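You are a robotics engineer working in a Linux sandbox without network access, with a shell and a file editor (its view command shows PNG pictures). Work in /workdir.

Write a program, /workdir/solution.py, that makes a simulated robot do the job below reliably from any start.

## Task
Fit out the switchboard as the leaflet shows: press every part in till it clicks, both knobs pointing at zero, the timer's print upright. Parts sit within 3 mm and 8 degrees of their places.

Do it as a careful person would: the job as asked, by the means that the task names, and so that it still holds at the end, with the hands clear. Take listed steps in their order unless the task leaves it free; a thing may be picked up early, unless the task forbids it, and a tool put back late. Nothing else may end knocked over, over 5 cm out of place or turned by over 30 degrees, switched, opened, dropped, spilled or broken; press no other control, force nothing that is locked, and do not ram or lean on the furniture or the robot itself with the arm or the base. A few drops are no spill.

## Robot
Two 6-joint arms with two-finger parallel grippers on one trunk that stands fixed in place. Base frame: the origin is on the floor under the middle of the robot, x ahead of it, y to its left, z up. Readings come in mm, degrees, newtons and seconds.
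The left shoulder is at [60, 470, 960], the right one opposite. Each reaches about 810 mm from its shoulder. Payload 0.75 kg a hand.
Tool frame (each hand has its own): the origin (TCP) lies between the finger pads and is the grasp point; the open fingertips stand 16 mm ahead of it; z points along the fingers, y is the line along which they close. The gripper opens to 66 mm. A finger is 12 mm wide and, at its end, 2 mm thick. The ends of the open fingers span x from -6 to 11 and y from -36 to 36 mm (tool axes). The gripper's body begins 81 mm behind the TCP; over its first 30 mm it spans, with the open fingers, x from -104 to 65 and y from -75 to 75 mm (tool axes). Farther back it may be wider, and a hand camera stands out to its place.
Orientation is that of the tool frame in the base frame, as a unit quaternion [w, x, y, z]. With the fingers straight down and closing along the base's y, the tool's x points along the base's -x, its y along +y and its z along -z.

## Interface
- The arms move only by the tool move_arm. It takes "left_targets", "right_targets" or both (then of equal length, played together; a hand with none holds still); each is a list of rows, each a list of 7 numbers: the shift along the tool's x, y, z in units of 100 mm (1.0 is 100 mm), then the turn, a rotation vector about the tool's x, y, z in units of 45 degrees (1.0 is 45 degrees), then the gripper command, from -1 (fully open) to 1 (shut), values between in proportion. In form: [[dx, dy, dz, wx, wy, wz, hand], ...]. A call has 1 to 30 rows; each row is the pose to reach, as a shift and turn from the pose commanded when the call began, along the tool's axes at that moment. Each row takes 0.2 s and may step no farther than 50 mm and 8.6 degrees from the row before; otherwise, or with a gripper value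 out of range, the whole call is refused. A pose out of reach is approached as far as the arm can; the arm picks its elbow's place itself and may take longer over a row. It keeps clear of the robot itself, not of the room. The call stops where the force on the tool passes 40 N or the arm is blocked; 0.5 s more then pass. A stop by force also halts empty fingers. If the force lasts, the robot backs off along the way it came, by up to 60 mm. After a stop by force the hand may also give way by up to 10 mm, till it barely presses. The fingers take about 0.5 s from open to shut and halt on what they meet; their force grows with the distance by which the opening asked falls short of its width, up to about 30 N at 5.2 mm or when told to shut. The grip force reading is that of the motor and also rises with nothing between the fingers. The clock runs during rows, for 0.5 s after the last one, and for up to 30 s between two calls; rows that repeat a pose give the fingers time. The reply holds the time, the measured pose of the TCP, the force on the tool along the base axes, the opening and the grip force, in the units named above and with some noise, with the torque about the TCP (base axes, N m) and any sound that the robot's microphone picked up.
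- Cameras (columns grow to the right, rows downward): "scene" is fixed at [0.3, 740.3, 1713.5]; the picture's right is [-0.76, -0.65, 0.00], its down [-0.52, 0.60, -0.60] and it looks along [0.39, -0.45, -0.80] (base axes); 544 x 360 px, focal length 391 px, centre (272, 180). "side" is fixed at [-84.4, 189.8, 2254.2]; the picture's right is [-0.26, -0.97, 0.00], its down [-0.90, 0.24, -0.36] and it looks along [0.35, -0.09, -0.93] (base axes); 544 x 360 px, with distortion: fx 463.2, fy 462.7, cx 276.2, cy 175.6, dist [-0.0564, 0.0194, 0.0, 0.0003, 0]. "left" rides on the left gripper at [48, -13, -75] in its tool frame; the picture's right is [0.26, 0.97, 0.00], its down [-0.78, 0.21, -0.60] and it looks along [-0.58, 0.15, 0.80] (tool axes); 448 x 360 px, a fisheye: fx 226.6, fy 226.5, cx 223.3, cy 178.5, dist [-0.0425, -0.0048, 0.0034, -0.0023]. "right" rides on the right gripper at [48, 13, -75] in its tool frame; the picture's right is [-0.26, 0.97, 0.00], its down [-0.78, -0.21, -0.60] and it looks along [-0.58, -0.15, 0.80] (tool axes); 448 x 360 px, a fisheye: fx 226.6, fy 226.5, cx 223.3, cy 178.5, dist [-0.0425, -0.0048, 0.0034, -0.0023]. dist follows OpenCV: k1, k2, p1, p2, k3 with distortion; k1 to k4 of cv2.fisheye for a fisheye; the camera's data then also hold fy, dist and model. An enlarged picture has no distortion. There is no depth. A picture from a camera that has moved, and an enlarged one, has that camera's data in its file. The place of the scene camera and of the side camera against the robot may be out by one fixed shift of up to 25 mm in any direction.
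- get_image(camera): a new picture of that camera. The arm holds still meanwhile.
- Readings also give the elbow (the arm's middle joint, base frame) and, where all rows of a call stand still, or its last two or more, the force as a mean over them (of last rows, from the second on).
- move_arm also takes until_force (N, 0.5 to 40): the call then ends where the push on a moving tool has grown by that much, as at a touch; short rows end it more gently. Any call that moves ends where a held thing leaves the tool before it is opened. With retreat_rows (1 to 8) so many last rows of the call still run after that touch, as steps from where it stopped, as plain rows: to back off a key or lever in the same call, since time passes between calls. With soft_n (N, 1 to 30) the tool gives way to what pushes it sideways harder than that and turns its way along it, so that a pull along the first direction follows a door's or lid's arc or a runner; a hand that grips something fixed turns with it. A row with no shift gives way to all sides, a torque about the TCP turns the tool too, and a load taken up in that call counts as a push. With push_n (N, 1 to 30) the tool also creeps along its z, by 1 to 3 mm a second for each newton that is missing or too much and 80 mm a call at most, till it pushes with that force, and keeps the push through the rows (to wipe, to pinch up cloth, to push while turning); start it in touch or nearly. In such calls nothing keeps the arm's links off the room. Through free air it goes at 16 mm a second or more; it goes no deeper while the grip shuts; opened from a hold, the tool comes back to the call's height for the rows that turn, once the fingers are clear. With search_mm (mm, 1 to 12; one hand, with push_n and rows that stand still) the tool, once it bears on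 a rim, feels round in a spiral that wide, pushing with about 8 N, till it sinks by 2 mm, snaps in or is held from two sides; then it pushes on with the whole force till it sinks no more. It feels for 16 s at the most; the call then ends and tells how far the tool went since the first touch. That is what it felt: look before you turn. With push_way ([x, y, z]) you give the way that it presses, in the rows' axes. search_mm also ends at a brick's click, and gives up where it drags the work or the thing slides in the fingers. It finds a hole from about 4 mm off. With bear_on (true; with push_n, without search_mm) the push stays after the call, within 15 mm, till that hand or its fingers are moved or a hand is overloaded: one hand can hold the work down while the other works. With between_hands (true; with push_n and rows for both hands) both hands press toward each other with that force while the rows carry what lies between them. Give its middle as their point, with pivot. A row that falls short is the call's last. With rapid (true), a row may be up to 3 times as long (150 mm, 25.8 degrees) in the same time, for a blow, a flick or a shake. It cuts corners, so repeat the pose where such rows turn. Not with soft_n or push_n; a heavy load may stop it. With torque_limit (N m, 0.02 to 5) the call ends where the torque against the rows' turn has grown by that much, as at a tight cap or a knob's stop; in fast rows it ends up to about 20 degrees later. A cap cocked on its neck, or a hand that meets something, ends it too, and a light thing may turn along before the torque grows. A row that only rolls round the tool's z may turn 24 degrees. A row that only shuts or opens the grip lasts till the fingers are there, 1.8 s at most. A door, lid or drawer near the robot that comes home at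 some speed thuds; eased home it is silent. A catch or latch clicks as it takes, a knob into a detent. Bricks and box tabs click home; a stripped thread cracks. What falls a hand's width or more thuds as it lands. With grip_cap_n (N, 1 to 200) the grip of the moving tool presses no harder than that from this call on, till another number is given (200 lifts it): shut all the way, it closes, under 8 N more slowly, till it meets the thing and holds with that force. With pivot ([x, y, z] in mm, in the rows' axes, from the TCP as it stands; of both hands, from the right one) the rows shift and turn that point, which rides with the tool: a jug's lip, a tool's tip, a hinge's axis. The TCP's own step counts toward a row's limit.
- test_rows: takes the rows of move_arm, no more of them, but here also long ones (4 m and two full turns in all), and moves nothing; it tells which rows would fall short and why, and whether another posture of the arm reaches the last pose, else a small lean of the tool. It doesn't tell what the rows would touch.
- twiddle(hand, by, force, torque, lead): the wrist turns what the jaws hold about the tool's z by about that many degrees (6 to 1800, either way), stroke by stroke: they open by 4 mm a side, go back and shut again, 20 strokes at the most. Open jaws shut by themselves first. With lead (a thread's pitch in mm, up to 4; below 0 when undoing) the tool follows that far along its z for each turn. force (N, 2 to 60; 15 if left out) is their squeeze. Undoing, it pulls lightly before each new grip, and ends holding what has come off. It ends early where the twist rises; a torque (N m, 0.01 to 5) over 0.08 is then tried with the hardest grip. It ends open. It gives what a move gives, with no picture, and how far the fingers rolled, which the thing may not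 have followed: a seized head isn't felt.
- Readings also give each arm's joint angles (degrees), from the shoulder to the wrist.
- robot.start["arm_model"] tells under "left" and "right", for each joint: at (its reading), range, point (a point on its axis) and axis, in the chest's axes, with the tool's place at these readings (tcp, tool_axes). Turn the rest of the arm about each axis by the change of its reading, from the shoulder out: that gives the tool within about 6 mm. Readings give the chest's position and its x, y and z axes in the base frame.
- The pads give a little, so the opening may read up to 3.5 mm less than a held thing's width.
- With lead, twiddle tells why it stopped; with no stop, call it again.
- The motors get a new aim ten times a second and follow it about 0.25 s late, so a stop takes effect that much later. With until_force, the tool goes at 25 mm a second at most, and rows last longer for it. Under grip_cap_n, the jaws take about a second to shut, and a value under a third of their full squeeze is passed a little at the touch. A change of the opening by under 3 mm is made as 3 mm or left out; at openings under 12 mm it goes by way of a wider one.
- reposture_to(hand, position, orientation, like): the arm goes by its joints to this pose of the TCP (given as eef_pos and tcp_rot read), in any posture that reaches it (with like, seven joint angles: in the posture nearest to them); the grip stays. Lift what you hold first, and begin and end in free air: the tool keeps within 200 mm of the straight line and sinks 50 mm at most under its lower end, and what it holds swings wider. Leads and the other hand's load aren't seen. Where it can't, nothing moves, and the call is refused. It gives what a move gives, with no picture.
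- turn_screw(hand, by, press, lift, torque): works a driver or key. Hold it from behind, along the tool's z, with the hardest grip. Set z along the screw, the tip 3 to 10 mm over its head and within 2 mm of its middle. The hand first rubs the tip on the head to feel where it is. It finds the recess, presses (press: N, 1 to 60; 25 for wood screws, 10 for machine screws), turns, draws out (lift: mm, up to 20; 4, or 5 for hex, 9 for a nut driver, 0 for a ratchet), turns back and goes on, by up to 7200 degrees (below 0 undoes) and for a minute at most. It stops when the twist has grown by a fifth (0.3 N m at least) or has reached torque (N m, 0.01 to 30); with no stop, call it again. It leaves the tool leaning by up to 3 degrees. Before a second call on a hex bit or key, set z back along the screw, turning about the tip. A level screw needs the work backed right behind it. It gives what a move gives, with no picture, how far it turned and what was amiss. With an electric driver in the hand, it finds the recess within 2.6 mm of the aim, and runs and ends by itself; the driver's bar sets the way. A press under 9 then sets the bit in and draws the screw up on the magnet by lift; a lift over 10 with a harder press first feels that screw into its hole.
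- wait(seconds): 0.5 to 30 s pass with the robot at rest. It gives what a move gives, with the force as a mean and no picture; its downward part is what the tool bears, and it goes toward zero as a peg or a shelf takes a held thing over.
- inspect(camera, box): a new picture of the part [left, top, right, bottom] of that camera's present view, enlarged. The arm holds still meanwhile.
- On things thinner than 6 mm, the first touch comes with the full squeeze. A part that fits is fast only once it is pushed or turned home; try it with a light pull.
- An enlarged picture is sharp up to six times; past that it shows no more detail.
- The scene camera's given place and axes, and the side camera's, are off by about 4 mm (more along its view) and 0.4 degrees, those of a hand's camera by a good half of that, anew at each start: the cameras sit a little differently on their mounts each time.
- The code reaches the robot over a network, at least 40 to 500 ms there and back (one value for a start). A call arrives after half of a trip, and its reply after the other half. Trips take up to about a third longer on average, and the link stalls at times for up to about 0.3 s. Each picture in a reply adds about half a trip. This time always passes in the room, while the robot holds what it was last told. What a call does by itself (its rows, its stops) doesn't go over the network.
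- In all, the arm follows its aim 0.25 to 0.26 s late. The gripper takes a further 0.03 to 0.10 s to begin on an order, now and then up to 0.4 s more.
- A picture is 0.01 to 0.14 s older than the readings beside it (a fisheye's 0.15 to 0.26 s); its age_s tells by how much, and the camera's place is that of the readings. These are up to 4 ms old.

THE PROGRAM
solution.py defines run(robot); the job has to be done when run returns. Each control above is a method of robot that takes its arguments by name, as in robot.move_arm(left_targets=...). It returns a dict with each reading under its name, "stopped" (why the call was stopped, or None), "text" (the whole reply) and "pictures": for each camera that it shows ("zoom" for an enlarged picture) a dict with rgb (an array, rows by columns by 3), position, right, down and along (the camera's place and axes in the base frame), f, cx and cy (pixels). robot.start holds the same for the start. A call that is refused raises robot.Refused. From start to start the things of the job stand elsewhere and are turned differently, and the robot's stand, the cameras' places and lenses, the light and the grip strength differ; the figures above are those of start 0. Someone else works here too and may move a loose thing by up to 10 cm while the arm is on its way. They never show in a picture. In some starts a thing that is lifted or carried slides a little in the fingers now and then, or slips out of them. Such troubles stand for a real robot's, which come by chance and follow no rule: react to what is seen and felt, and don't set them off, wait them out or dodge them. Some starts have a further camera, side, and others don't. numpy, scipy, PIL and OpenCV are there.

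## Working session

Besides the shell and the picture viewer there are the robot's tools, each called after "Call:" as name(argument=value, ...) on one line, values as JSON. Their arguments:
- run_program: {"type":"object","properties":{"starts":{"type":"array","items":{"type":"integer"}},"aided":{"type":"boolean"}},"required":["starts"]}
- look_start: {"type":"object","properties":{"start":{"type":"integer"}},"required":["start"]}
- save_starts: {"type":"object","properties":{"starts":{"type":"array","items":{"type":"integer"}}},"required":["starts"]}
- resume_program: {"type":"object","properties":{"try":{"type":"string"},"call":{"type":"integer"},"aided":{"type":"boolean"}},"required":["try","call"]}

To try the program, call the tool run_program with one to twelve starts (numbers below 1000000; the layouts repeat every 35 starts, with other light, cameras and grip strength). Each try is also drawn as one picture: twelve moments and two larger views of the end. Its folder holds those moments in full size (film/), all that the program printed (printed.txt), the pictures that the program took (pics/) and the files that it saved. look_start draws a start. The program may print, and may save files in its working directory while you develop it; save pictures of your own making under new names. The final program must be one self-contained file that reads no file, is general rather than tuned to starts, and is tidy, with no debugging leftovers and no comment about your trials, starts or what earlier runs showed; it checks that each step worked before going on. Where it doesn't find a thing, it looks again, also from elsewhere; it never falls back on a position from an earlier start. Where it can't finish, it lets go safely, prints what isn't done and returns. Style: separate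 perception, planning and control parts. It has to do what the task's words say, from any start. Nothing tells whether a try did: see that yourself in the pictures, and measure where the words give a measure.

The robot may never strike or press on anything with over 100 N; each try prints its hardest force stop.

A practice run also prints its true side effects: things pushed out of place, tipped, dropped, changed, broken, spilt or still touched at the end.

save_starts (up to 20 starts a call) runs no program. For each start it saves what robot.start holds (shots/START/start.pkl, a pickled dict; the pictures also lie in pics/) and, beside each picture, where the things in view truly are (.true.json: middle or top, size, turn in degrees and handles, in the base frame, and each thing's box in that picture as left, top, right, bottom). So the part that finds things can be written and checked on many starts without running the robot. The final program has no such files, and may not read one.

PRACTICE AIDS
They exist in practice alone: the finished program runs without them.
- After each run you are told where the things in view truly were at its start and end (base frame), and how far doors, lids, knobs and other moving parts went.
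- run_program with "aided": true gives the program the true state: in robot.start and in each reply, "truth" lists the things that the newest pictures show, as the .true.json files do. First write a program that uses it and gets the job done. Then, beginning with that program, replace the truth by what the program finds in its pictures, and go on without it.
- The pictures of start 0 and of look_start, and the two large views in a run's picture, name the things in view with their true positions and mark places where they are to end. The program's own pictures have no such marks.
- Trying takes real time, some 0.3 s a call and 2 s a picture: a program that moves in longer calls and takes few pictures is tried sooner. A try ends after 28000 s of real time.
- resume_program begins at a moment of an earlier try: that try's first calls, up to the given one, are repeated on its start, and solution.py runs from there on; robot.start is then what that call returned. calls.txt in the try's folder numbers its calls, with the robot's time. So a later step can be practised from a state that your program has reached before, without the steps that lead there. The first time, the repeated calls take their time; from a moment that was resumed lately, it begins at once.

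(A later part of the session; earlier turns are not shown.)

```bash
cd /workdir && cat src/d_models.py src/e_stray.py
```

```text
# ======================================================================================
# The things of the job.  The board's frame lies in the middle of its face, x away from
# the robot.  A part's frame lies where it bears on its seat, with the board's axes.
# ======================================================================================

TABLE_HEIGHT = 740.0
TABLE = ((-195, 430), (-455, 455))      # the table top round the board, which is bolted to it
DECK = ((-200, 200), (-900, 900), (0, 845))     # the robot's own, with some room to spare
BOARD_SIZE = (220, 340, 40)
SOCKET_HEIGHT = 13.7
# y, length, width, distance of the slots from the middle, slot's size
SOCKETS = ((135, 66, 30, 18, (3.9, 17.2)), (75, 66, 30, 18, (3.9, 17.2)), (15, 52, 26, 13, (3.9, 13.2)),
           (-40, 38, 28, 9, (3.5, 18)), (-90, 38, 28, 9, (3.5, 18)))
SOCKET_ROW, POST_ROW = 55, -50
LAMPS, SHAFTS, RING = (135, 87, 39), (-12, -68), (-45, -125)


def board_shape():
    length, width, height = BOARD_SIZE
    boxes = [((0, 0, -height / 2 - 0.3), (length, width, height), 3)]
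    patches = [((0, 0, 0), (length - 12, width - 12), -1)]
    cylinders, dots = [(*RING, 20.9, 0, SOCKET_HEIGHT, 0.5)], []
    for y, length, width, apart, slot in SOCKETS:
        boxes.append(((SOCKET_ROW, y, SOCKET_HEIGHT / 2), (length, width, SOCKET_HEIGHT), 0.3))
        patches += [((SOCKET_ROW + side * apart, y, SOCKET_HEIGHT), slot, 1) for side in (-1, 1)]
    for y in LAMPS:
        cylinders += [(POST_ROW, y, 13, 0, 2.8, 1.2), (POST_ROW, y, 8, 2.8, 14, 3)]
    for y in SHAFTS:
        cylinders += [(POST_ROW, y, 6.9, 0, 2.7, 1.2), (POST_ROW, y, 2.9, 2.7, 14, 1.5)]
        dots += [((POST_ROW + 19.05 * np.cos(a), y + 19.05 * np.sin(a), 0), 1.0, 1)
                 for a in np.radians(np.arange(45, 360, 45))]
    return Shape(boxes, cylinders, patches, dots, spacing=2.5)


BOARD = board_shape()
BOARD_BLOCK = Shape([((0, 0, -BOARD_SIZE[2] / 2), BOARD_SIZE, 0.1)])
LUGS = Shape([((0, 0, 4 - BOARD_SIZE[2]), (24, BOARD_SIZE[1] + 44, 8), 0.1)])


LEAFLET_SIZE, LEAFLET_LEAN = (420, 297), 27.0
# The leaflet's frame lies in the middle of its bottom edge, z up its face
LEAFLET = Shape([((0, 0, LEAFLET_SIZE[1] / 2), (2, *LEAFLET_SIZE), 0.1)])


def leaflet_solids(leaflet, wider=0.0):
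    """The leaflet and the prop behind it, in strips."""
    width, height = LEAFLET_SIZE
    top = apply(leaflet, [0, 0, height])
    strips = [apply(leaflet, [(0, side * (width / 2 + wider), z) for side in (-1, 1) for z in (low, low + 11)])
              for low in range(0, height, 11)]
    return strips + [np.r_[strips[-1], strips[-1] + 2 * (top - leaflet[:3, 3]) * [1, 1, 0]]]


UPRIGHT, UPSIDE_DOWN = np.eye(4), turn("x", 180)
ON_FLANK = [turn("x", -90), turn("x", 90)]
TIPPED = [turn("x", -100.6), turn("x", 100.6)]      # a fuse on its flank, its top sunk to the table
ON_END = [turn("z", 90) @ turn("y", 90), turn("z", 90) @ turn("y", -90)]


class Kind:
    """A sort of part.

    tint: its colour against the table's (see Tints); body: which of its solids have that colour;
    plug: how far it travels from the mouth of its seat till it is home; period: the turn about its
    axis after which it looks the same, 0 for any; holds: where the fingers may take it, each as a
    pose with y along their closing, the width there and how poor a hold it is; stances: how it may
    be put down; nudge: the push that it bears on one edge without turning in the fingers.
    entry: how far a nudge takes it at the least, once it has found its seat.
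    """

    def __init__(self, name, shape, tint, body, plug, period, holds, stances, nudge=9):
        self.name, self.shape, self.tint, self.body = name, shape, tint, body
        self.plug, self.period, self.nudge = plug, period, nudge
        self.entry = 5.0 if plug > 8 else 2.3
        self.holds, self.stances = holds, stances
        self.round = not shape.boxes
        self.bottom, self.top = shape.corners[:, 2].min(), shape.corners[:, 2].max()
        self.middle = np.array([0, 0, (self.bottom + self.top) / 2])
        self.radius = np.linalg.norm(shape.corners - self.middle, axis=1).max()
        self.girth = np.median(np.ptp(np.concatenate([shape.solids[i] for i in body]), axis=0))


def across(height, direction, width, cost=0.0):
    return shift(0, 0, height) @ turn("z", direction - 90), width, cost


def endwise(x, bottom, top):
    return shift(x, 0, (bottom + top) / 2) @ turn("x", 90), top - bottom, 1 + abs(x) / 10


def all_round(height, width, top):
    return [across(height, direction, width) for direction in range(0, 180, 15)] + [endwise(0, 0, top)]


def bladed(name, tint, coloured, base, body, blade, apart, holds, stances):
    """A part with a base, a body on it and two blades under it; base and body end in their rounding."""
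    boxes = [((0, 0, base[2] / 2), base[:3], base[3]), ((0, 0, base[2] + body[2] / 2), body[:3], body[3])]
    boxes += [((side * apart, 0, -blade[2] / 2), blade, 0.1) for side in (-1, 1)]
    top = base[2] + body[2]
    holds = holds + [endwise(0, 0, top)] + [endwise(side * apart, -blade[2], top) for side in (-1, 1)]
    return Kind(name, Shape(boxes, spacing=1.5), tint, coloured, blade[2], 180, holds, stances)


def lens(colour, tint):
    shape = Shape(cylinders=[(0, 0, 11.5, 0, 19.2, 6.6)], spacing=1.5)
    return Kind(colour + " lens", shape, tint, (0,), 10, 0, all_round(10.5, 23, 19.2), [UPRIGHT, ON_FLANK[0]], 5)


PORCELAIN_FUSE = bladed("porcelain fuse", (0.21, 0.1, 0.72), (0, 1), (58, 24, 12, 3), (46, 18, 16, 3), (2.5, 16, 12), 18,
                        [across(9.5, 0, 58), across(23, 0, 46, 1.2), across(10, 90, 24), across(22, 90, 18, 0.3)],
                        [UPRIGHT] + TIPPED + ON_FLANK)
SMALL_FUSE = bladed("small fuse", (0.63, -0.11, -0.5), (0, 1), (44, 20, 12, 3), (32, 14, 16, 3), (2.5, 12, 12), 13,
                    [across(9.5, 0, 44), across(23, 0, 32, 1.2), across(10, 90, 20), across(22, 90, 14, 0.3)],
                    [UPRIGHT] + TIPPED + ON_FLANK)
RELAY = bladed("relay", (0.66, -0.69, 0.08), (1,), (30, 23, 4.3, 0.6), (29, 22, 31.7, 2), (2, 17, 8), 9,
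               [across(15, 0, 29), across(25, 0, 29, 0.7), across(15, 90, 22), across(25, 90, 22, 0.2)],
               [UPRIGHT] + ON_FLANK + ON_END)
TIMER_CASE, TIMER_PLUG = ((0, 0, 22.5), (45, 44.5, 45), 2.7), (0, 0, 11.6, -10.5, 0, 0.1)
TIMER = Kind("timer", Shape([TIMER_CASE], [TIMER_PLUG], spacing=1.5), (0.15, 0.15, 0.35), (0,), 10.5, 360,
             [across(22, 0, 45), across(22, 90, 45), endwise(0, -10.5, 45)], [UPRIGHT] + ON_FLANK + ON_END)
CUBE = Shape([TIMER_CASE])
CUBE_TURNS = [pose(TIMER_CASE[0], axes) @ inverse(pose(TIMER_CASE[0]))
              for axes in Rotation.create_group("O").as_matrix()]
PLUG_AND_DIAL = Shape(cylinders=[TIMER_PLUG], discs=[((4.2, 0, 45.2), 12.7, 1)], spacing=1.0)
RED_LENS = lens("red", (1.3, -0.06, -0.3))
YELLOW_LENS = lens("yellow", (0.4, -1.3, 0.05))
GREEN_LENS = lens("green", (-0.73, -0.54, -0.3))
POINTER = [((6.05, 0, 19.9), (10, 2.4), -1)]
POINTER_SHAPE = Shape(patches=POINTER, spacing=0.7)
KNOB = Kind("knob", Shape(cylinders=[(0, 0, 13.4, 0, 12, 1.2), (0, 0, 12.55, 1, 19.5, 0.2)],
                          patches=POINTER, spacing=1.5), (0.17, 0.11, -0.75), (0, 1), 11, 360,
            all_round(11, 27.5, 19.5), [UPRIGHT, ON_FLANK[0]])

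# What the leaflet asks for, in its order: each seat's kind of part and its pose on the board
SEATS = [(kind, shift(SOCKET_ROW, socket[0], SOCKET_HEIGHT))
         for kind, socket in zip((PORCELAIN_FUSE, PORCELAIN_FUSE, SMALL_FUSE, RELAY, RELAY), SOCKETS)]
SEATS += [(TIMER, shift(*RING, SOCKET_HEIGHT))]
SEATS += [(kind, shift(POST_ROW, y, 5)) for kind, y in zip((RED_LENS, YELLOW_LENS, GREEN_LENS), LAMPS)]
SEATS += [(KNOB, shift(POST_ROW, y, 3)) for y in SHAFTS]
KINDS = list(dict.fromkeys(kind for kind, _ in SEATS))


def resting(kind, x, y, attitude):
    """The pose of a part that rests in some attitude with its middle over (x, y)."""
    return grounded(kind, shift(x, y, 0) @ attitude @ pose(-kind.middle))


def grounded(kind, T):
    """A part's pose, raised or lowered till the part rests on the table."""
    return shift(0, 0, TABLE_HEIGHT - apply(T, kind.shape.corners)[:, 2].min()) @ T


class Part:
    """One part: its pose, and whether it has to be put down and looked at anew before it is fitted.

    Once it is plugged in: its seat, and whether it is known to be home.
    """

    def __init__(self, kind, at, doubtful=False):
        self.kind, self.at, self.doubtful = kind, at, doubtful
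        self.seat, self.home = None, False

    @property
    def middle(self):
        return apply(self.at, self.kind.middle)

    def solids(self):
        return [apply(self.at, solid) for solid in self.kind.shape.solids]


class Bench:
    """What is known of the things on the table."""

    def __init__(self, calibration):
        self.calibration, self.leaflet, self.parts = calibration, None, []

    @property
    def board(self):
        return self.calibration.board()

    def fixtures(self):
        """The robot's deck, the board, the wall, and the leaflet or all the room that it might take."""
        board = self.board
        wall = list(itertools.product((TABLE[0][1] - 10, 900), (-900, 900), (0, 900)))
        if self.leaflet is None:
            leaflet = leaflet_solids(board @ shift(130, 0, -BOARD_SIZE[2]) @ turn("y", LEAFLET_LEAN), 140)
        else:
            leaflet = leaflet_solids(self.leaflet)
        deck = np.array(list(itertools.product(*DECK)), float)
        return [apply(board, solid) for solid in BOARD.solids + LUGS.solids + [wall]] + leaflet + [deck]

    def hides(self, eye, points, grow=0.0):
        """Which of the points lie behind the board or the leaflet, seen from eye."""
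        screens = [(BOARD_BLOCK, self.board)] + [(LEAFLET, self.leaflet)] * (self.leaflet is not None)
        return np.any([shape.hides(apply(inverse(T), eye), apply(inverse(T), points), grow) for shape, T in screens], 0)

    def solids(self, without=()):
        return self.fixtures() + [solid for part in self.parts if part not in without for solid in part.solids()]

    def has_room_for(self, part):
        """Whether the core of a part is clear of all that is known."""
        return self.distance(np.concatenate([(solid + solid.mean(0)) / 2 for solid in part.solids()])).min() > 0

    def distance(self, points, without=None):
        """How far each point is from the table and from what stands on it."""
        things = [(BOARD, self.board), (LUGS, self.board)] + [(LEAFLET, self.leaflet)] * (self.leaflet is not None)
        things += [(part.kind.shape, part.at) for part in self.parts if part is not without
                   and np.linalg.norm(points - part.middle, axis=-1).min() < 60]
        return np.min([shape.distance(apply(inverse(T), points)) for shape, T in things]
                      + [points[..., 2] - TABLE_HEIGHT + 3], axis=0)


# ---- A part that has fallen on the board is told by what has changed there.  A pair holds two sights
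# from one place, of the bare board and of the board as it is now, both in the board's frame.

def changed_spots(pairs):
    """The places over the board's face where it looks most unlike before, the most marked first."""
    half, change, count = np.array(BOARD_SIZE[:2]) / 2, 0.0, 0.3
    for pair in pairs:
        (before, seen), (now, shown) = (plan_view(view, camera, shift(0, 0, 4), half, 2.0, covered)
                                        for view, camera, covered in pair)
        ratio, valid = np.log((now + 0.05) / (before + 0.05)), seen & shown
        if valid.any():
            change += np.linalg.norm(ratio - np.median(ratio[valid], axis=0), axis=2).clip(0, 0.6) * valid
            count += valid
    change = cv2.GaussianBlur(change / count, (0, 0), 5)
    peaks = (change > 0.15) & (change == cv2.dilate(change, np.ones((15, 15))))
    print("   peaks", -np.sort(-change[peaks]) * 10)  #DBG
    return [np.r_[2 * cell - half, 18] for cell in np.argwhere(peaks)[np.argsort(-change[peaks])]]


class NewEdges:
    """The edges round a point that are new in a pair of sights, as complex numbers of twice their angle."""

    REACH = 70

    def __init__(self, pair, point):
        self.sight, self.eye = pair[1], pair[1][1][:3, 3]
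        frame = facing(pair[1][1], point)
        self.into, self.distance = inverse(frame), np.linalg.norm(self.eye - point)
        (before, seen), (now, shown) = (plan_view(view, camera, frame, (self.REACH,) * 2, 1.0, covered)
                                        for view, camera, covered in pair)
        self.valid = seen & shown
        old, new = (field * (crests & self.valid)[..., None] for field, crests in map(edge_directions, (before, now)))
        self.fine, self.coarse = (cv2.GaussianBlur(new - old, (0, 0), blur) @ [1, 1j] * 2.5 * blur for blur in (1.0, 2.2))
        self.worth = self.valid[40:-40, 40:-40].mean() ** 2 * frame[2, 2] / self.distance

    def outline(self, shape, T):
        """The cells (rows, columns) of a shape's outline in some pose, and the edges to be expected there."""
        eye = apply(inverse(T), self.eye)
        points, tangents, _, _, seen = shape.outline(eye)
        seen[seen] = ~shape.hides(eye, points[seen], grow=-0.15)
        points, way = apply(self.into @ T, points[seen]), tangents[seen] @ (self.into @ T)[:2, :3].T @ [1, -1j]
        cells = points[:, :2] / (1 - points[:, 2:] / self.distance) + self.REACH
        return np.round(cells).astype(int).clip(0, 2 * self.REACH).T, way ** 2 / (abs(way) + 1e-6)

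    def scores(self, shape, T, shifts):
        """How much of a shape's outline lies on new edges, for each of some shifts from a pose."""
        cells, edges = self.outline(shape, T)
        windows = np.lib.stride_tricks.sliding_window_view(np.pad(self.coarse, 30), (61, 61))[..., ::2, ::2]
        score = np.tensordot(edges.conj(), windows[tuple(cells)], 1).real - 0.15 * abs(edges).sum()
        return score[tuple(np.round(self.into[:2, :3] @ shifts.T / 2 + 15).astype(int).clip(0, 30))]

    def agreement(self, shape, T):
        """How much of a shape's outline lies right on new edges, and how much of it is in sight."""
        cells, edges = self.outline(shape, T)
        return np.array([(edges.conj() @ self.fine[tuple(cells)]).real, abs(edges) @ self.valid[tuple(cells)]])


def locate_stray(pairs, kind, point):
    """The pose on the board of a part that lies anyhow near a point, and how well it fits, from 0 to 1."""
    views = sorted((NewEdges(pair, point) for pair in pairs), key=lambda view: -view.worth)[:8]
    shifts = np.array(list(itertools.product(range(-18, 19, 2), range(-18, 19, 2), range(-8, 17, 3))))
    pitches = (0,) if kind.round else (0, -20, 20, -40, 40, 90)
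    guesses = []
    for yaw, pitch, roll in itertools.product(range(0, 360, 12), pitches, np.linspace(0, 180, 9)):
        T = pose(point) @ turn("z", yaw) @ turn("y", pitch) @ turn("x", roll) @ pose(-kind.middle)
        scores = sum(view.scores(kind.shape, T, shifts) for view in views[:5])
        guesses.append((scores.max(), pose(shifts[np.argmax(scores)]) @ T))
    fits = []
    for _, guess in sorted(guesses, key=lambda guess: -guess[0])[:12]:
        T = fit_shape([view.sight for view in views], kind.shape, guess, (3, 3, 3, 10, 10, 10), (6, 4, 3, 2))[0]
        found, expected = sum(view.agreement(kind.shape, T) for view in views)
        fits.append((T, found / (expected + 50)))
    print("   fits", np.array([f[1] for f in fits]) * 10)  #DBG
    return max(fits, key=lambda fit: fit[1])
```

```bash
cd /workdir && cat src/e_find.py
```

```text
def plan_view(view, camera, frame, half, scale, covered=None):
    """The picture laid on the xy plane of a frame (rows along x, columns along y), and where it is valid."""
    x, y = np.meshgrid(*(np.arange(-h, h + 1e-6, scale) for h in half), indexing="ij")
    points = apply(inverse(camera) @ frame, np.c_[x.ravel(), y.ravel(), 0 * x.ravel()])
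    valid = view.shows(points)
    if covered is not None:
        valid[valid] = ~covered(points[valid])
    return view.sample(view.tone, view.pixels(points).reshape(*x.shape, 2)), valid.reshape(x.shape)


def board_pattern(scale):
    """How light the board and the table round it look from above."""
    x, y = np.meshgrid(*(np.arange(-h, h + 1e-6, scale) for h in (130, 190)), indexing="ij")
    pattern = np.full(x.shape, 0.4, np.float32)
    pattern[(abs(x) < BOARD_SIZE[0] / 2 + 3) & (abs(y) < BOARD_SIZE[1] / 2 + 3)] = 0.2
    pattern[(abs(x) < BOARD_SIZE[0] / 2 - 6) & (abs(y) < BOARD_SIZE[1] / 2 - 6)] = 0.8
    for middle, length, width, _, _ in SOCKETS[3:]:
        pattern[(abs(x - SOCKET_ROW) < length / 2) & (abs(y - middle) < width / 2)] = -0.4
    pattern[np.hypot(x - RING[0], y - RING[1]) < 21] = -0.4
    return cv2.GaussianBlur(pattern, (0, 0), 1.0)


def search_board(view, camera, covered, lean):
    """The board's pose, with no guess of it; the camera may lean by some degrees more than it is said to."""
    scale, half = 5.0, (350, 450)
    pattern, found = board_pattern(scale), []
    leans = (-lean, 0, lean) if lean else (0,)
    for about_x, about_y, yaw in itertools.product(leans, leans, range(-30, 31, 6)):
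        eye = pose(camera[:3, 3])
        frame = (eye @ turn("x", about_x) @ turn("y", about_y) @ inverse(eye)
                 @ shift(480, 0, TABLE_HEIGHT + BOARD_SIZE[2]) @ turn("z", yaw))
        colour, valid = plan_view(view, camera, frame, half, scale, covered)
        valid = valid.astype(np.float32)
        light = colour.mean(2) * valid

        def total(image, weight):
            return cv2.matchTemplate(image, weight, cv2.TM_CCORR)

        ones = np.ones_like(pattern)
        count = np.maximum(total(valid, ones), 1)
        a, b = total(light, ones), total(valid, pattern)
        spread = (total(light ** 2, ones) - a * a / count) * (total(valid, pattern ** 2) - b * b / count)
        score = (total(light, pattern) - a * b / count) / np.sqrt(np.maximum(spread, 1.0))
        score *= np.minimum(count / pattern.size / 0.7, 1)
        _, best, _, (column, row) = cv2.minMaxLoc(score)
        at = (np.array([row, column]) + (np.array(pattern.shape) - 1) / 2) * scale - half
        found.append((best, frame @ shift(*at, 0)))
    found.sort(key=lambda f: -f[0])
    slack = (20, 20, 20, lean + 0.5, lean + 0.5, 6)
    fits = [fit_shape([(view, camera, covered)], BOARD, guess, slack, (10, 7, 5, 3, 2)) for _, guess in found[:5]]
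    return max(fits, key=lambda fit: fit[1])




class Tints:
    """A picture laid on a plane, in colours that are relative to the bare table's.

    tint has three channels, all logarithms: red over green, blue over green, and lightness.
    valid marks the points that have nothing but the table, or what lies on it, behind them.
    """

    def __init__(self, sight, bench, frame, half, scale):
        view, camera, covered = sight
        self.frame, self.half, self.scale, self.eye = frame, np.array(half), scale, camera[:3, 3]
        colour, self.valid = plan_view(view, camera, frame, half, scale, covered)
        ground = self.behind(np.argwhere(self.valid), TABLE_HEIGHT + 8)
        x, y, _ = apply(inverse(bench.board), ground).T
        on_table = (x > TABLE[0][0] - 8) & (x < TABLE[0][1]) & (y > TABLE[1][0] - 8) & (y < TABLE[1][1] + 8)
        self.valid[self.valid] = on_table & ~bench.hides(self.eye, ground, grow=5)
        log = np.log(colour + 0.12 * colour.mean(2, keepdims=True) + 0.01)
        tint = np.dstack([log[..., 0] - log[..., 1], log[..., 2] - log[..., 1], log.mean(2)])
        greenish = self.valid & (tint[..., 0] + tint[..., 1] < -0.28)
        bare = np.median(tint[greenish], axis=0) if greenish.any() else np.zeros(3)
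        weight = (greenish & (np.linalg.norm((tint - bare)[..., :2], axis=2) < 0.12)).astype(np.float32)

        def spread(image):
            return cv2.blur(cv2.blur(image, (int(70 / scale),) * 2), (int(70 / scale),) * 2)

        self.tint = tint - (spread(tint * weight[..., None]) + 0.01 * bare) / (spread(weight)[..., None] + 0.01)

    def behind(self, cells, height):
        """The points at some height that show in these cells (row, column)."""
        ray = apply(self.frame, np.c_[cells * self.scale - self.half, np.zeros(len(cells))]) - self.eye
        return self.eye + ray * ((height - self.eye[2]) / np.minimum(ray[:, 2:], -1e-3))

    def cells(self, points):
        eye, points = apply(inverse(self.frame), self.eye), apply(inverse(self.frame), points)
        return ((eye + (points - eye) * eye[2] / (eye[2] - points[:, 2:]))[:, :2] + self.half) / self.scale

    def unlike(self, tint):
        """How far each point is from a colour, in light or in shade."""
        hue, strength = np.array(tint[:2]), np.linalg.norm(tint[:2])
        fade = np.clip(self.tint[..., :2] @ hue / max(strength ** 2, 1e-6), 0.75, 1.25)
        off = np.linalg.norm(self.tint[..., :2] - fade[..., None] * hue, axis=2) / (0.055 + 0.1 * strength)
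        darker = tint[2] - self.tint[..., 2]
        return np.hypot(off, np.maximum(darker / 0.4, -darker / 0.2))

    def shows(self, kind):
        """From 0 to 1: whether each point has the colour of that kind of part and not the table's."""
        own = self.unlike(kind.tint)
        return np.clip(3.5 - own, 0, 1) * np.clip(0.5 + self.unlike((0, 0, 0)) - own, 0, 1) * self.valid


def whole_table(sight, bench):
    return Tints(sight, bench, bench.board @ shift(110, 0, 10 - BOARD_SIZE[2]), (320, 470), 2.5)


def find_leaflet(sights, bench):
    """The leaflet's pose and the share of its outline that is seen."""
    frame, half = bench.board @ shift(200, 0, -BOARD_SIZE[2]), (130, 450)
    pictures = [Tints(sight, bench, frame, half, 2.5) for sight in sights]
    white = sum(np.clip(p.tint[..., 2] - 0.3, -0.3, 0.3) * p.valid for p in pictures).astype(np.float32)
    x, y = np.meshgrid(np.arange(-50, 51, 2.5), np.arange(-250, 251, 2.5), indexing="ij")
    guesses = []
    for yaw in range(-9, 10, 3):
        behind = x + y * np.tan(np.radians(yaw))
        pattern = np.where((behind > 0) & (abs(y) < LEAFLET_SIZE[0] / 2), 1, -1) * (abs(behind) < 25)
        _, score, _, (column, row) = cv2.minMaxLoc(cv2.matchTemplate(white, pattern.astype(np.float32), cv2.TM_CCORR))
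        foot = np.array([row, column]) * 2.5 + (50, 250) - half
        guesses.append((score, frame @ shift(*foot, 0) @ turn("z", yaw) @ turn("y", LEAFLET_LEAN)))
    fits = [fit_shape(sights, LEAFLET, guess, (6, 15, 3, 0.7, 0.5, 2), (10, 7, 4, 3))
            for _, guess in sorted(guesses, key=lambda guess: -guess[0])[:3]]
    return max(fits, key=lambda fit: fit[1])[:2]


def spot_parts(tints, kinds):
    """(strength, kind, point) for each blot of a kind's colour and about its size, the best first."""
    spots = []
    for kind in kinds:
        size = int(round(kind.girth / tints.scale))
        shows = tints.shows(kind).astype(np.float32)
        wide = (3 * size,) * 2
        around = cv2.blur(shows, wide) / (cv2.blur(tints.valid.astype(np.float32), wide) + 0.01)
        strength = cv2.GaussianBlur(shows, (0, 0), size / 4) - 1.5 * around
        peaks = (strength > 0.25) & (strength == cv2.dilate(strength, np.ones((size + 1, size + 1))))
        spots += [(value, kind, point) for value, point
                  in zip(strength[peaks], tints.behind(np.argwhere(peaks), TABLE_HEIGHT + kind.girth / 2))]
    return sorted(spots, key=lambda spot: -spot[0])


def facing(camera, point):
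    """A frame at a point, with its z toward a camera."""
    toward = unit(camera[:3, 3] - point)
    right = unit(np.cross(camera[:3, 1], toward))
    return pose(point, np.array([right, np.cross(toward, right), toward]).T)


class Closeup:
    """The evidence for one kind of part in a picture, round a point."""

    def __init__(self, sight, bench, kind, point):
        self.sight, self.kind, self.point = sight, kind, point
        self.reach = int(kind.radius * 1.25) + 2
        self.tints = tints = Tints(sight, bench, facing(sight[1], point), (self.reach + 25,) * 2, 1.0)
        self.own = tints.shows(kind)
        self.bare = np.clip(3 - tints.unlike((0, 0, -0.1)), 0, 1) * tints.valid * (1 - self.own)
        self.other = tints.valid - self.own - self.bare
        self.for_body = (self.own - self.bare - 0.3 * self.other).astype(np.float32)
        self.for_trim = (self.other - 0.5 * self.bare - 0.5 * self.own).astype(np.float32)

    def silhouette(self, T, size, corner=0):
        """Masks of the part's coloured body and of its other pieces."""
        image = np.zeros((size, size), np.uint8)
        solids = [(i, apply(T, solid)) for i, solid in enumerate(self.kind.shape.solids)]
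        for i, solid in sorted(solids, key=lambda s: -np.linalg.norm(s[1].mean(0) - self.tints.eye)):
            cells = np.round((self.tints.cells(solid) - corner) * 16).astype(np.int32)
            cv2.fillConvexPoly(image, cv2.convexHull(cells[:, ::-1].copy()), 1 if i in self.kind.body else 2, shift=4)
        return (image == 1).astype(np.float32), (image == 2).astype(np.float32)

    def guesses(self, attitudes):
        """Resting poses in these attitudes, each slid to where its silhouette fits best, the best first."""
        found = []
        for attitude in attitudes:
            T = resting(self.kind, 0, 0, attitude)
            height = apply(T, self.kind.middle)[2]
            start = self.tints.behind(self.tints.half[None], height)[0]
            body, trim = self.silhouette(shift(*start[:2], 0) @ T, 2 * self.reach + 1, 25)
            score = (cv2.matchTemplate(self.for_body, body, cv2.TM_CCORR)
                     + cv2.matchTemplate(self.for_trim, trim, cv2.TM_CCORR))
            _, best, _, (column, row) = cv2.minMaxLoc(score)
            middle = self.tints.behind(np.array([[row, column]]) + self.reach, height)[0]
            found.append((best, shift(*middle[:2], 0) @ T))
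        return [T for _, T in sorted(found, key=lambda f: -f[0])]

    def overlap(self, T):
        """How well the silhouette and the colours in the picture agree, from 0 to 1."""
        body, trim = self.silhouette(T, len(self.own))
        inside = body + trim
        agreed = (body * (self.own + 0.6 * self.other) + trim * (self.other + 0.3 * (self.bare + self.own))).sum()
        spilt = ((cv2.dilate(inside, np.ones((21, 21))) - inside) * (self.own + self.other)).sum()
        return agreed / (max((inside * self.tints.valid).sum(), 0.6 * inside.sum()) + spilt)

    def fit(self, guess):
        """The part's pose near a guess, and how well it fits, from 0 to 1."""
        level, pixel = abs(guess[2, :3]), self.sight[0].focal[0] / np.linalg.norm(self.point - self.tints.eye)
        slack = np.r_[4 - 2 * level, 0.7 + 6 * level]
        T = fit_shape([self.sight], self.kind.shape, guess, slack, (3 * pixel, 1.5 * pixel, 4))[0]
        T, support = fit_marked(self.sight, self.kind, T, slack)
        return T, np.sqrt(support * self.overlap(T))

    def locate(self):
        """The same with no guess: the part may rest in any way."""
        fits = [(T, quality * likely) for attitudes, likely in attitudes_of(self.kind)
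                for T, quality in map(self.fit, self.guesses(attitudes)[:1 + len(attitudes) // 10])]
        return max(fits, key=lambda fit: fit[1])


@functools.lru_cache(None)
def attitudes_of(kind):
    """The ways in which a part of that kind can rest, by stance, each with a weight for how likely it is."""
    period = 10 if kind.round else 90 if kind is TIMER else 180
    stances = [(UPRIGHT, period, 1.0 if kind.round else 0.95), (UPSIDE_DOWN, period, 0.9),
               (ON_FLANK[0], 360, 0.9 if kind.round else 1.0)]
    stances += [(ON_END[0], 360, 0.95)] * (kind is RELAY) + [(TIPPED[0], 360, 0.98)] * kind.name.endswith("fuse")
    return [([turn("z", yaw) @ stance for yaw in range(0, span, 10)], likely) for stance, span, likely in stances]


def settled_attitudes(kind, T):
    """The attitudes in which a part may have come to rest from a pose that is close to them."""
    attitude, up = pose(axes=T[:3, :3]), T[2, :3]
    return [attitude @ step_pose(np.r_[0, 0, 0, np.degrees(np.cross(stance[2, :3], up))])
            for stance in kind.stances if stance[2, :3] @ up > 0.96] or [attitude]


def read_pointer(sight, T):
    """The turn about its axis that brings a knob's pose in line with its pointer; None if that isn't seen."""
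    view, camera, covered = sight
    if unit(apply(inverse(T), camera[:3, 3]) - (0, 0, KNOB.top))[2] < 0.33:
        return None
    line, contrasts = np.array([(x, 0, 19.9) for x in range(3, 11)]), {}
    for angle in range(-180, 180, 3):
        ends = [apply(inverse(camera) @ T @ turn("z", angle + half), line) for half in (0, 180)]
        light, dark = (view.sample(view.tone, view.pixels(end)[None]).mean() + 0.01 for end in ends)
        contrasts[angle] = np.log(light / dark) * all((view.shows(end) & ~covered(end)).mean() > 0.7 for end in ends)
    angle = max(contrasts, key=lambda angle: contrasts[angle] + 0.3 * (abs(angle) < 22))
    if contrasts[angle] < 0.6:
        return None
    guess = T @ turn("z", angle)
    pointer = fit_shape([sight], POINTER_SHAPE, guess, (1.5, 1.5, 0.1, 0.1, 0.1, 12), (8, 5, 3, 3))[0]
    return angle + pose_step(inverse(guess) @ pointer)[5]


def read_timer(sight, T):
    """The turn of the timer's cube that explains its plug and dial best, the evidence for that turn,
    and its lead over the next best.  The pose is left as it is unless the picture is against it."""
    view, camera, covered = covered_by(sight, CUBE, T, -0.3)
    scores = []
    for cube_turn in CUBE_TURNS:
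        match, score = EdgeMatch(view, PLUG_AND_DIAL, inverse(camera) @ T @ cube_turn, 5, covered), 0.0
        if match.count:
            near = (match.strength ** 2 * np.exp(-0.125 * match.offset ** 2)).max(1)
            score = (near - 0.4) @ np.where(match.kind == 1, 0.3, 1.0)
        scores.append(score)
    best = np.argmax(np.array(scores) + [8 * np.allclose(cube_turn, UPRIGHT) for cube_turn in CUBE_TURNS])
    return CUBE_TURNS[best], scores[best], scores[best] - np.delete(scores, best).max()


def marks_show(sight, kind, T):
    """Whether a sight leaves no doubt about how a part is turned."""
    if kind is KNOB:
        return read_pointer(sight, T) is not None
    if kind is TIMER:
        mend, _, lead = read_timer(sight, T)
        return np.allclose(mend, UPRIGHT) and lead > 10
    return True


def fit_marked(sight, kind, T, slack):
    """The last step in fitting a part, which heeds its marks: the pose, and the share of outline found."""
    mend, trust = UPRIGHT, 1.0
    angle = read_pointer(sight, T) if kind is KNOB else None
    if angle is not None:
        mend, slack = turn("z", angle), np.r_[slack[:5], 0.05]
    if kind is TIMER:
        T = fit_shape([sight], CUBE, T, slack, (4, 3))[0]
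        mend, evidence, _ = read_timer(sight, T)
        trust = np.interp(evidence, (-5, 3), (0.4, 1))
    T, support, _ = fit_shape([sight], kind.shape, T @ mend, (slack.reshape(2, 3) @ abs(mend[:3, :3])).ravel(), (4, 3))
    return T, support * trust


def edge_directions(colour):
    """For each pixel a vector, its angle twice that of the edge there and its length near 1 on a clear edge;
    and a mask of the crests of such edges."""
    tone = cv2.GaussianBlur(np.sqrt(colour + 0.01), (0, 0), 1.0) / 0.07
    field = ((cv2.Sobel(tone, -1, 1, 0) + 1j * cv2.Sobel(tone, -1, 0, 1)) ** 2).mean(2)
    slope = 100 * np.sqrt(field)
    crests = cv2.Canny(slope.real.astype(np.int16), slope.imag.astype(np.int16), 110, 110, L2gradient=True)
    field /= abs(field) + 1
    return np.dstack([field.real, field.imag]).astype(np.float32), crests > 0


class Likeness:
    """How a part looks when the fingers have just shut on it, to tell later how it has slid between them.

    Sights and poses are given in the tool's frame.
    """

    def __init__(self, sight, kind, guess):
        view, camera, covered = sight
        closing = abs(guess[1, :3])
        self.hold, self.support, _ = fit_shape([sight], kind.shape, guess, np.r_[2 - closing, 1 + 0.3 * closing],
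                                               (12, 8, 5, 3))
        field, crests = edge_directions(view.tone)
        rows, columns = np.nonzero(crests)
        rays = unit(np.c_[(np.c_[columns, rows] - view.centre) / view.focal, np.ones(len(rows))])
        into, points = inverse(self.hold) @ camera, np.zeros_like(rays)
        for _ in range(40):
            left = kind.shape.distance(apply(into, points)) - 0.5
            points += rays * np.clip(left, 0, 50)[:, None]
        on_part = np.flatnonzero((left < 0.1) & ~covered(points))
        on_part = on_part[::len(on_part) // 600 + 1]
        self.points, self.marks = apply(camera, points[on_part]), field[rows, columns][on_part]
        self.support *= len(on_part) > 30

    def track(self, sight):
        """The part's pose in a later sight, and how alike the two then are, from 0 to 1."""
        view, camera, _ = sight
        field, centre = edge_directions(view.tone)[0], self.points.mean(0)
        ray = unit((centre - camera[:3, 3]) * [1, 0, 1])
        over = np.cross(ray, [0, 1, 0])

        def slide(step):
            return pose(centre + step[0] * over + step[1] * ray) @ turn("y", step[2]) @ pose(-centre)

        def scores(steps, blur, every):
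            seen_at, marks = inverse(camera) @ np.array([slide(step) for step in steps]), self.marks[::every]
            points = self.points[::every] @ seen_at[:, :3, :3].transpose(0, 2, 1) + seen_at[:, None, :3, 3]
            pixels = view.pixels(points.reshape(-1, 3)).reshape(len(steps), -1, 2)
            return (view.sample(cv2.GaussianBlur(field, (0, 0), blur), pixels) * marks).sum((1, 2)) / (marks ** 2).sum()

        best = np.zeros(3)
        for spans, counts, blur, every in (((18, 12, 21), (61, 11, 15), 2.0, 3), ((0.8, 2, 3), (9, 9, 9), 0.5, 2)):
            steps = best + list(itertools.product(*map(np.linspace, np.negative(spans), spans, counts)))
            best = steps[np.argmax(scores(steps, blur, every) - 0.004 * np.linalg.norm(steps * [1, 1, 2], axis=1))]
        unmoved, moved = scores([np.zeros(3), best], 0.5, 1)
        return (slide(best) @ self.hold, moved) if moved > unmoved + 0.03 else (self.hold, unmoved)


def fit_seated(sight, kind, goal):
    """The pose of a part that is more or less deep in its seat, and its share of outline found."""
    slack = np.array([0.8, 0.8, 3, 1.5, 1.5, 4])
    fits = [fit_shape([sight], kind.shape, goal @ shift(0, 0, z), slack, (14, 8, 5, 3)) for z in (0, 4, 8, 12)]
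    return fit_marked(sight, kind, max(fits, key=lambda fit: fit[1])[0], np.ones(6))


def covered_by(sight, shape, T, grow=2.0):
    """The sight, less what a shape in that pose hides."""
    view, camera, covered = sight
    into = inverse(T) @ camera
    return view, camera, lambda points: covered(points) | shape.hides(into[:3, 3], apply(into, points), grow)
```

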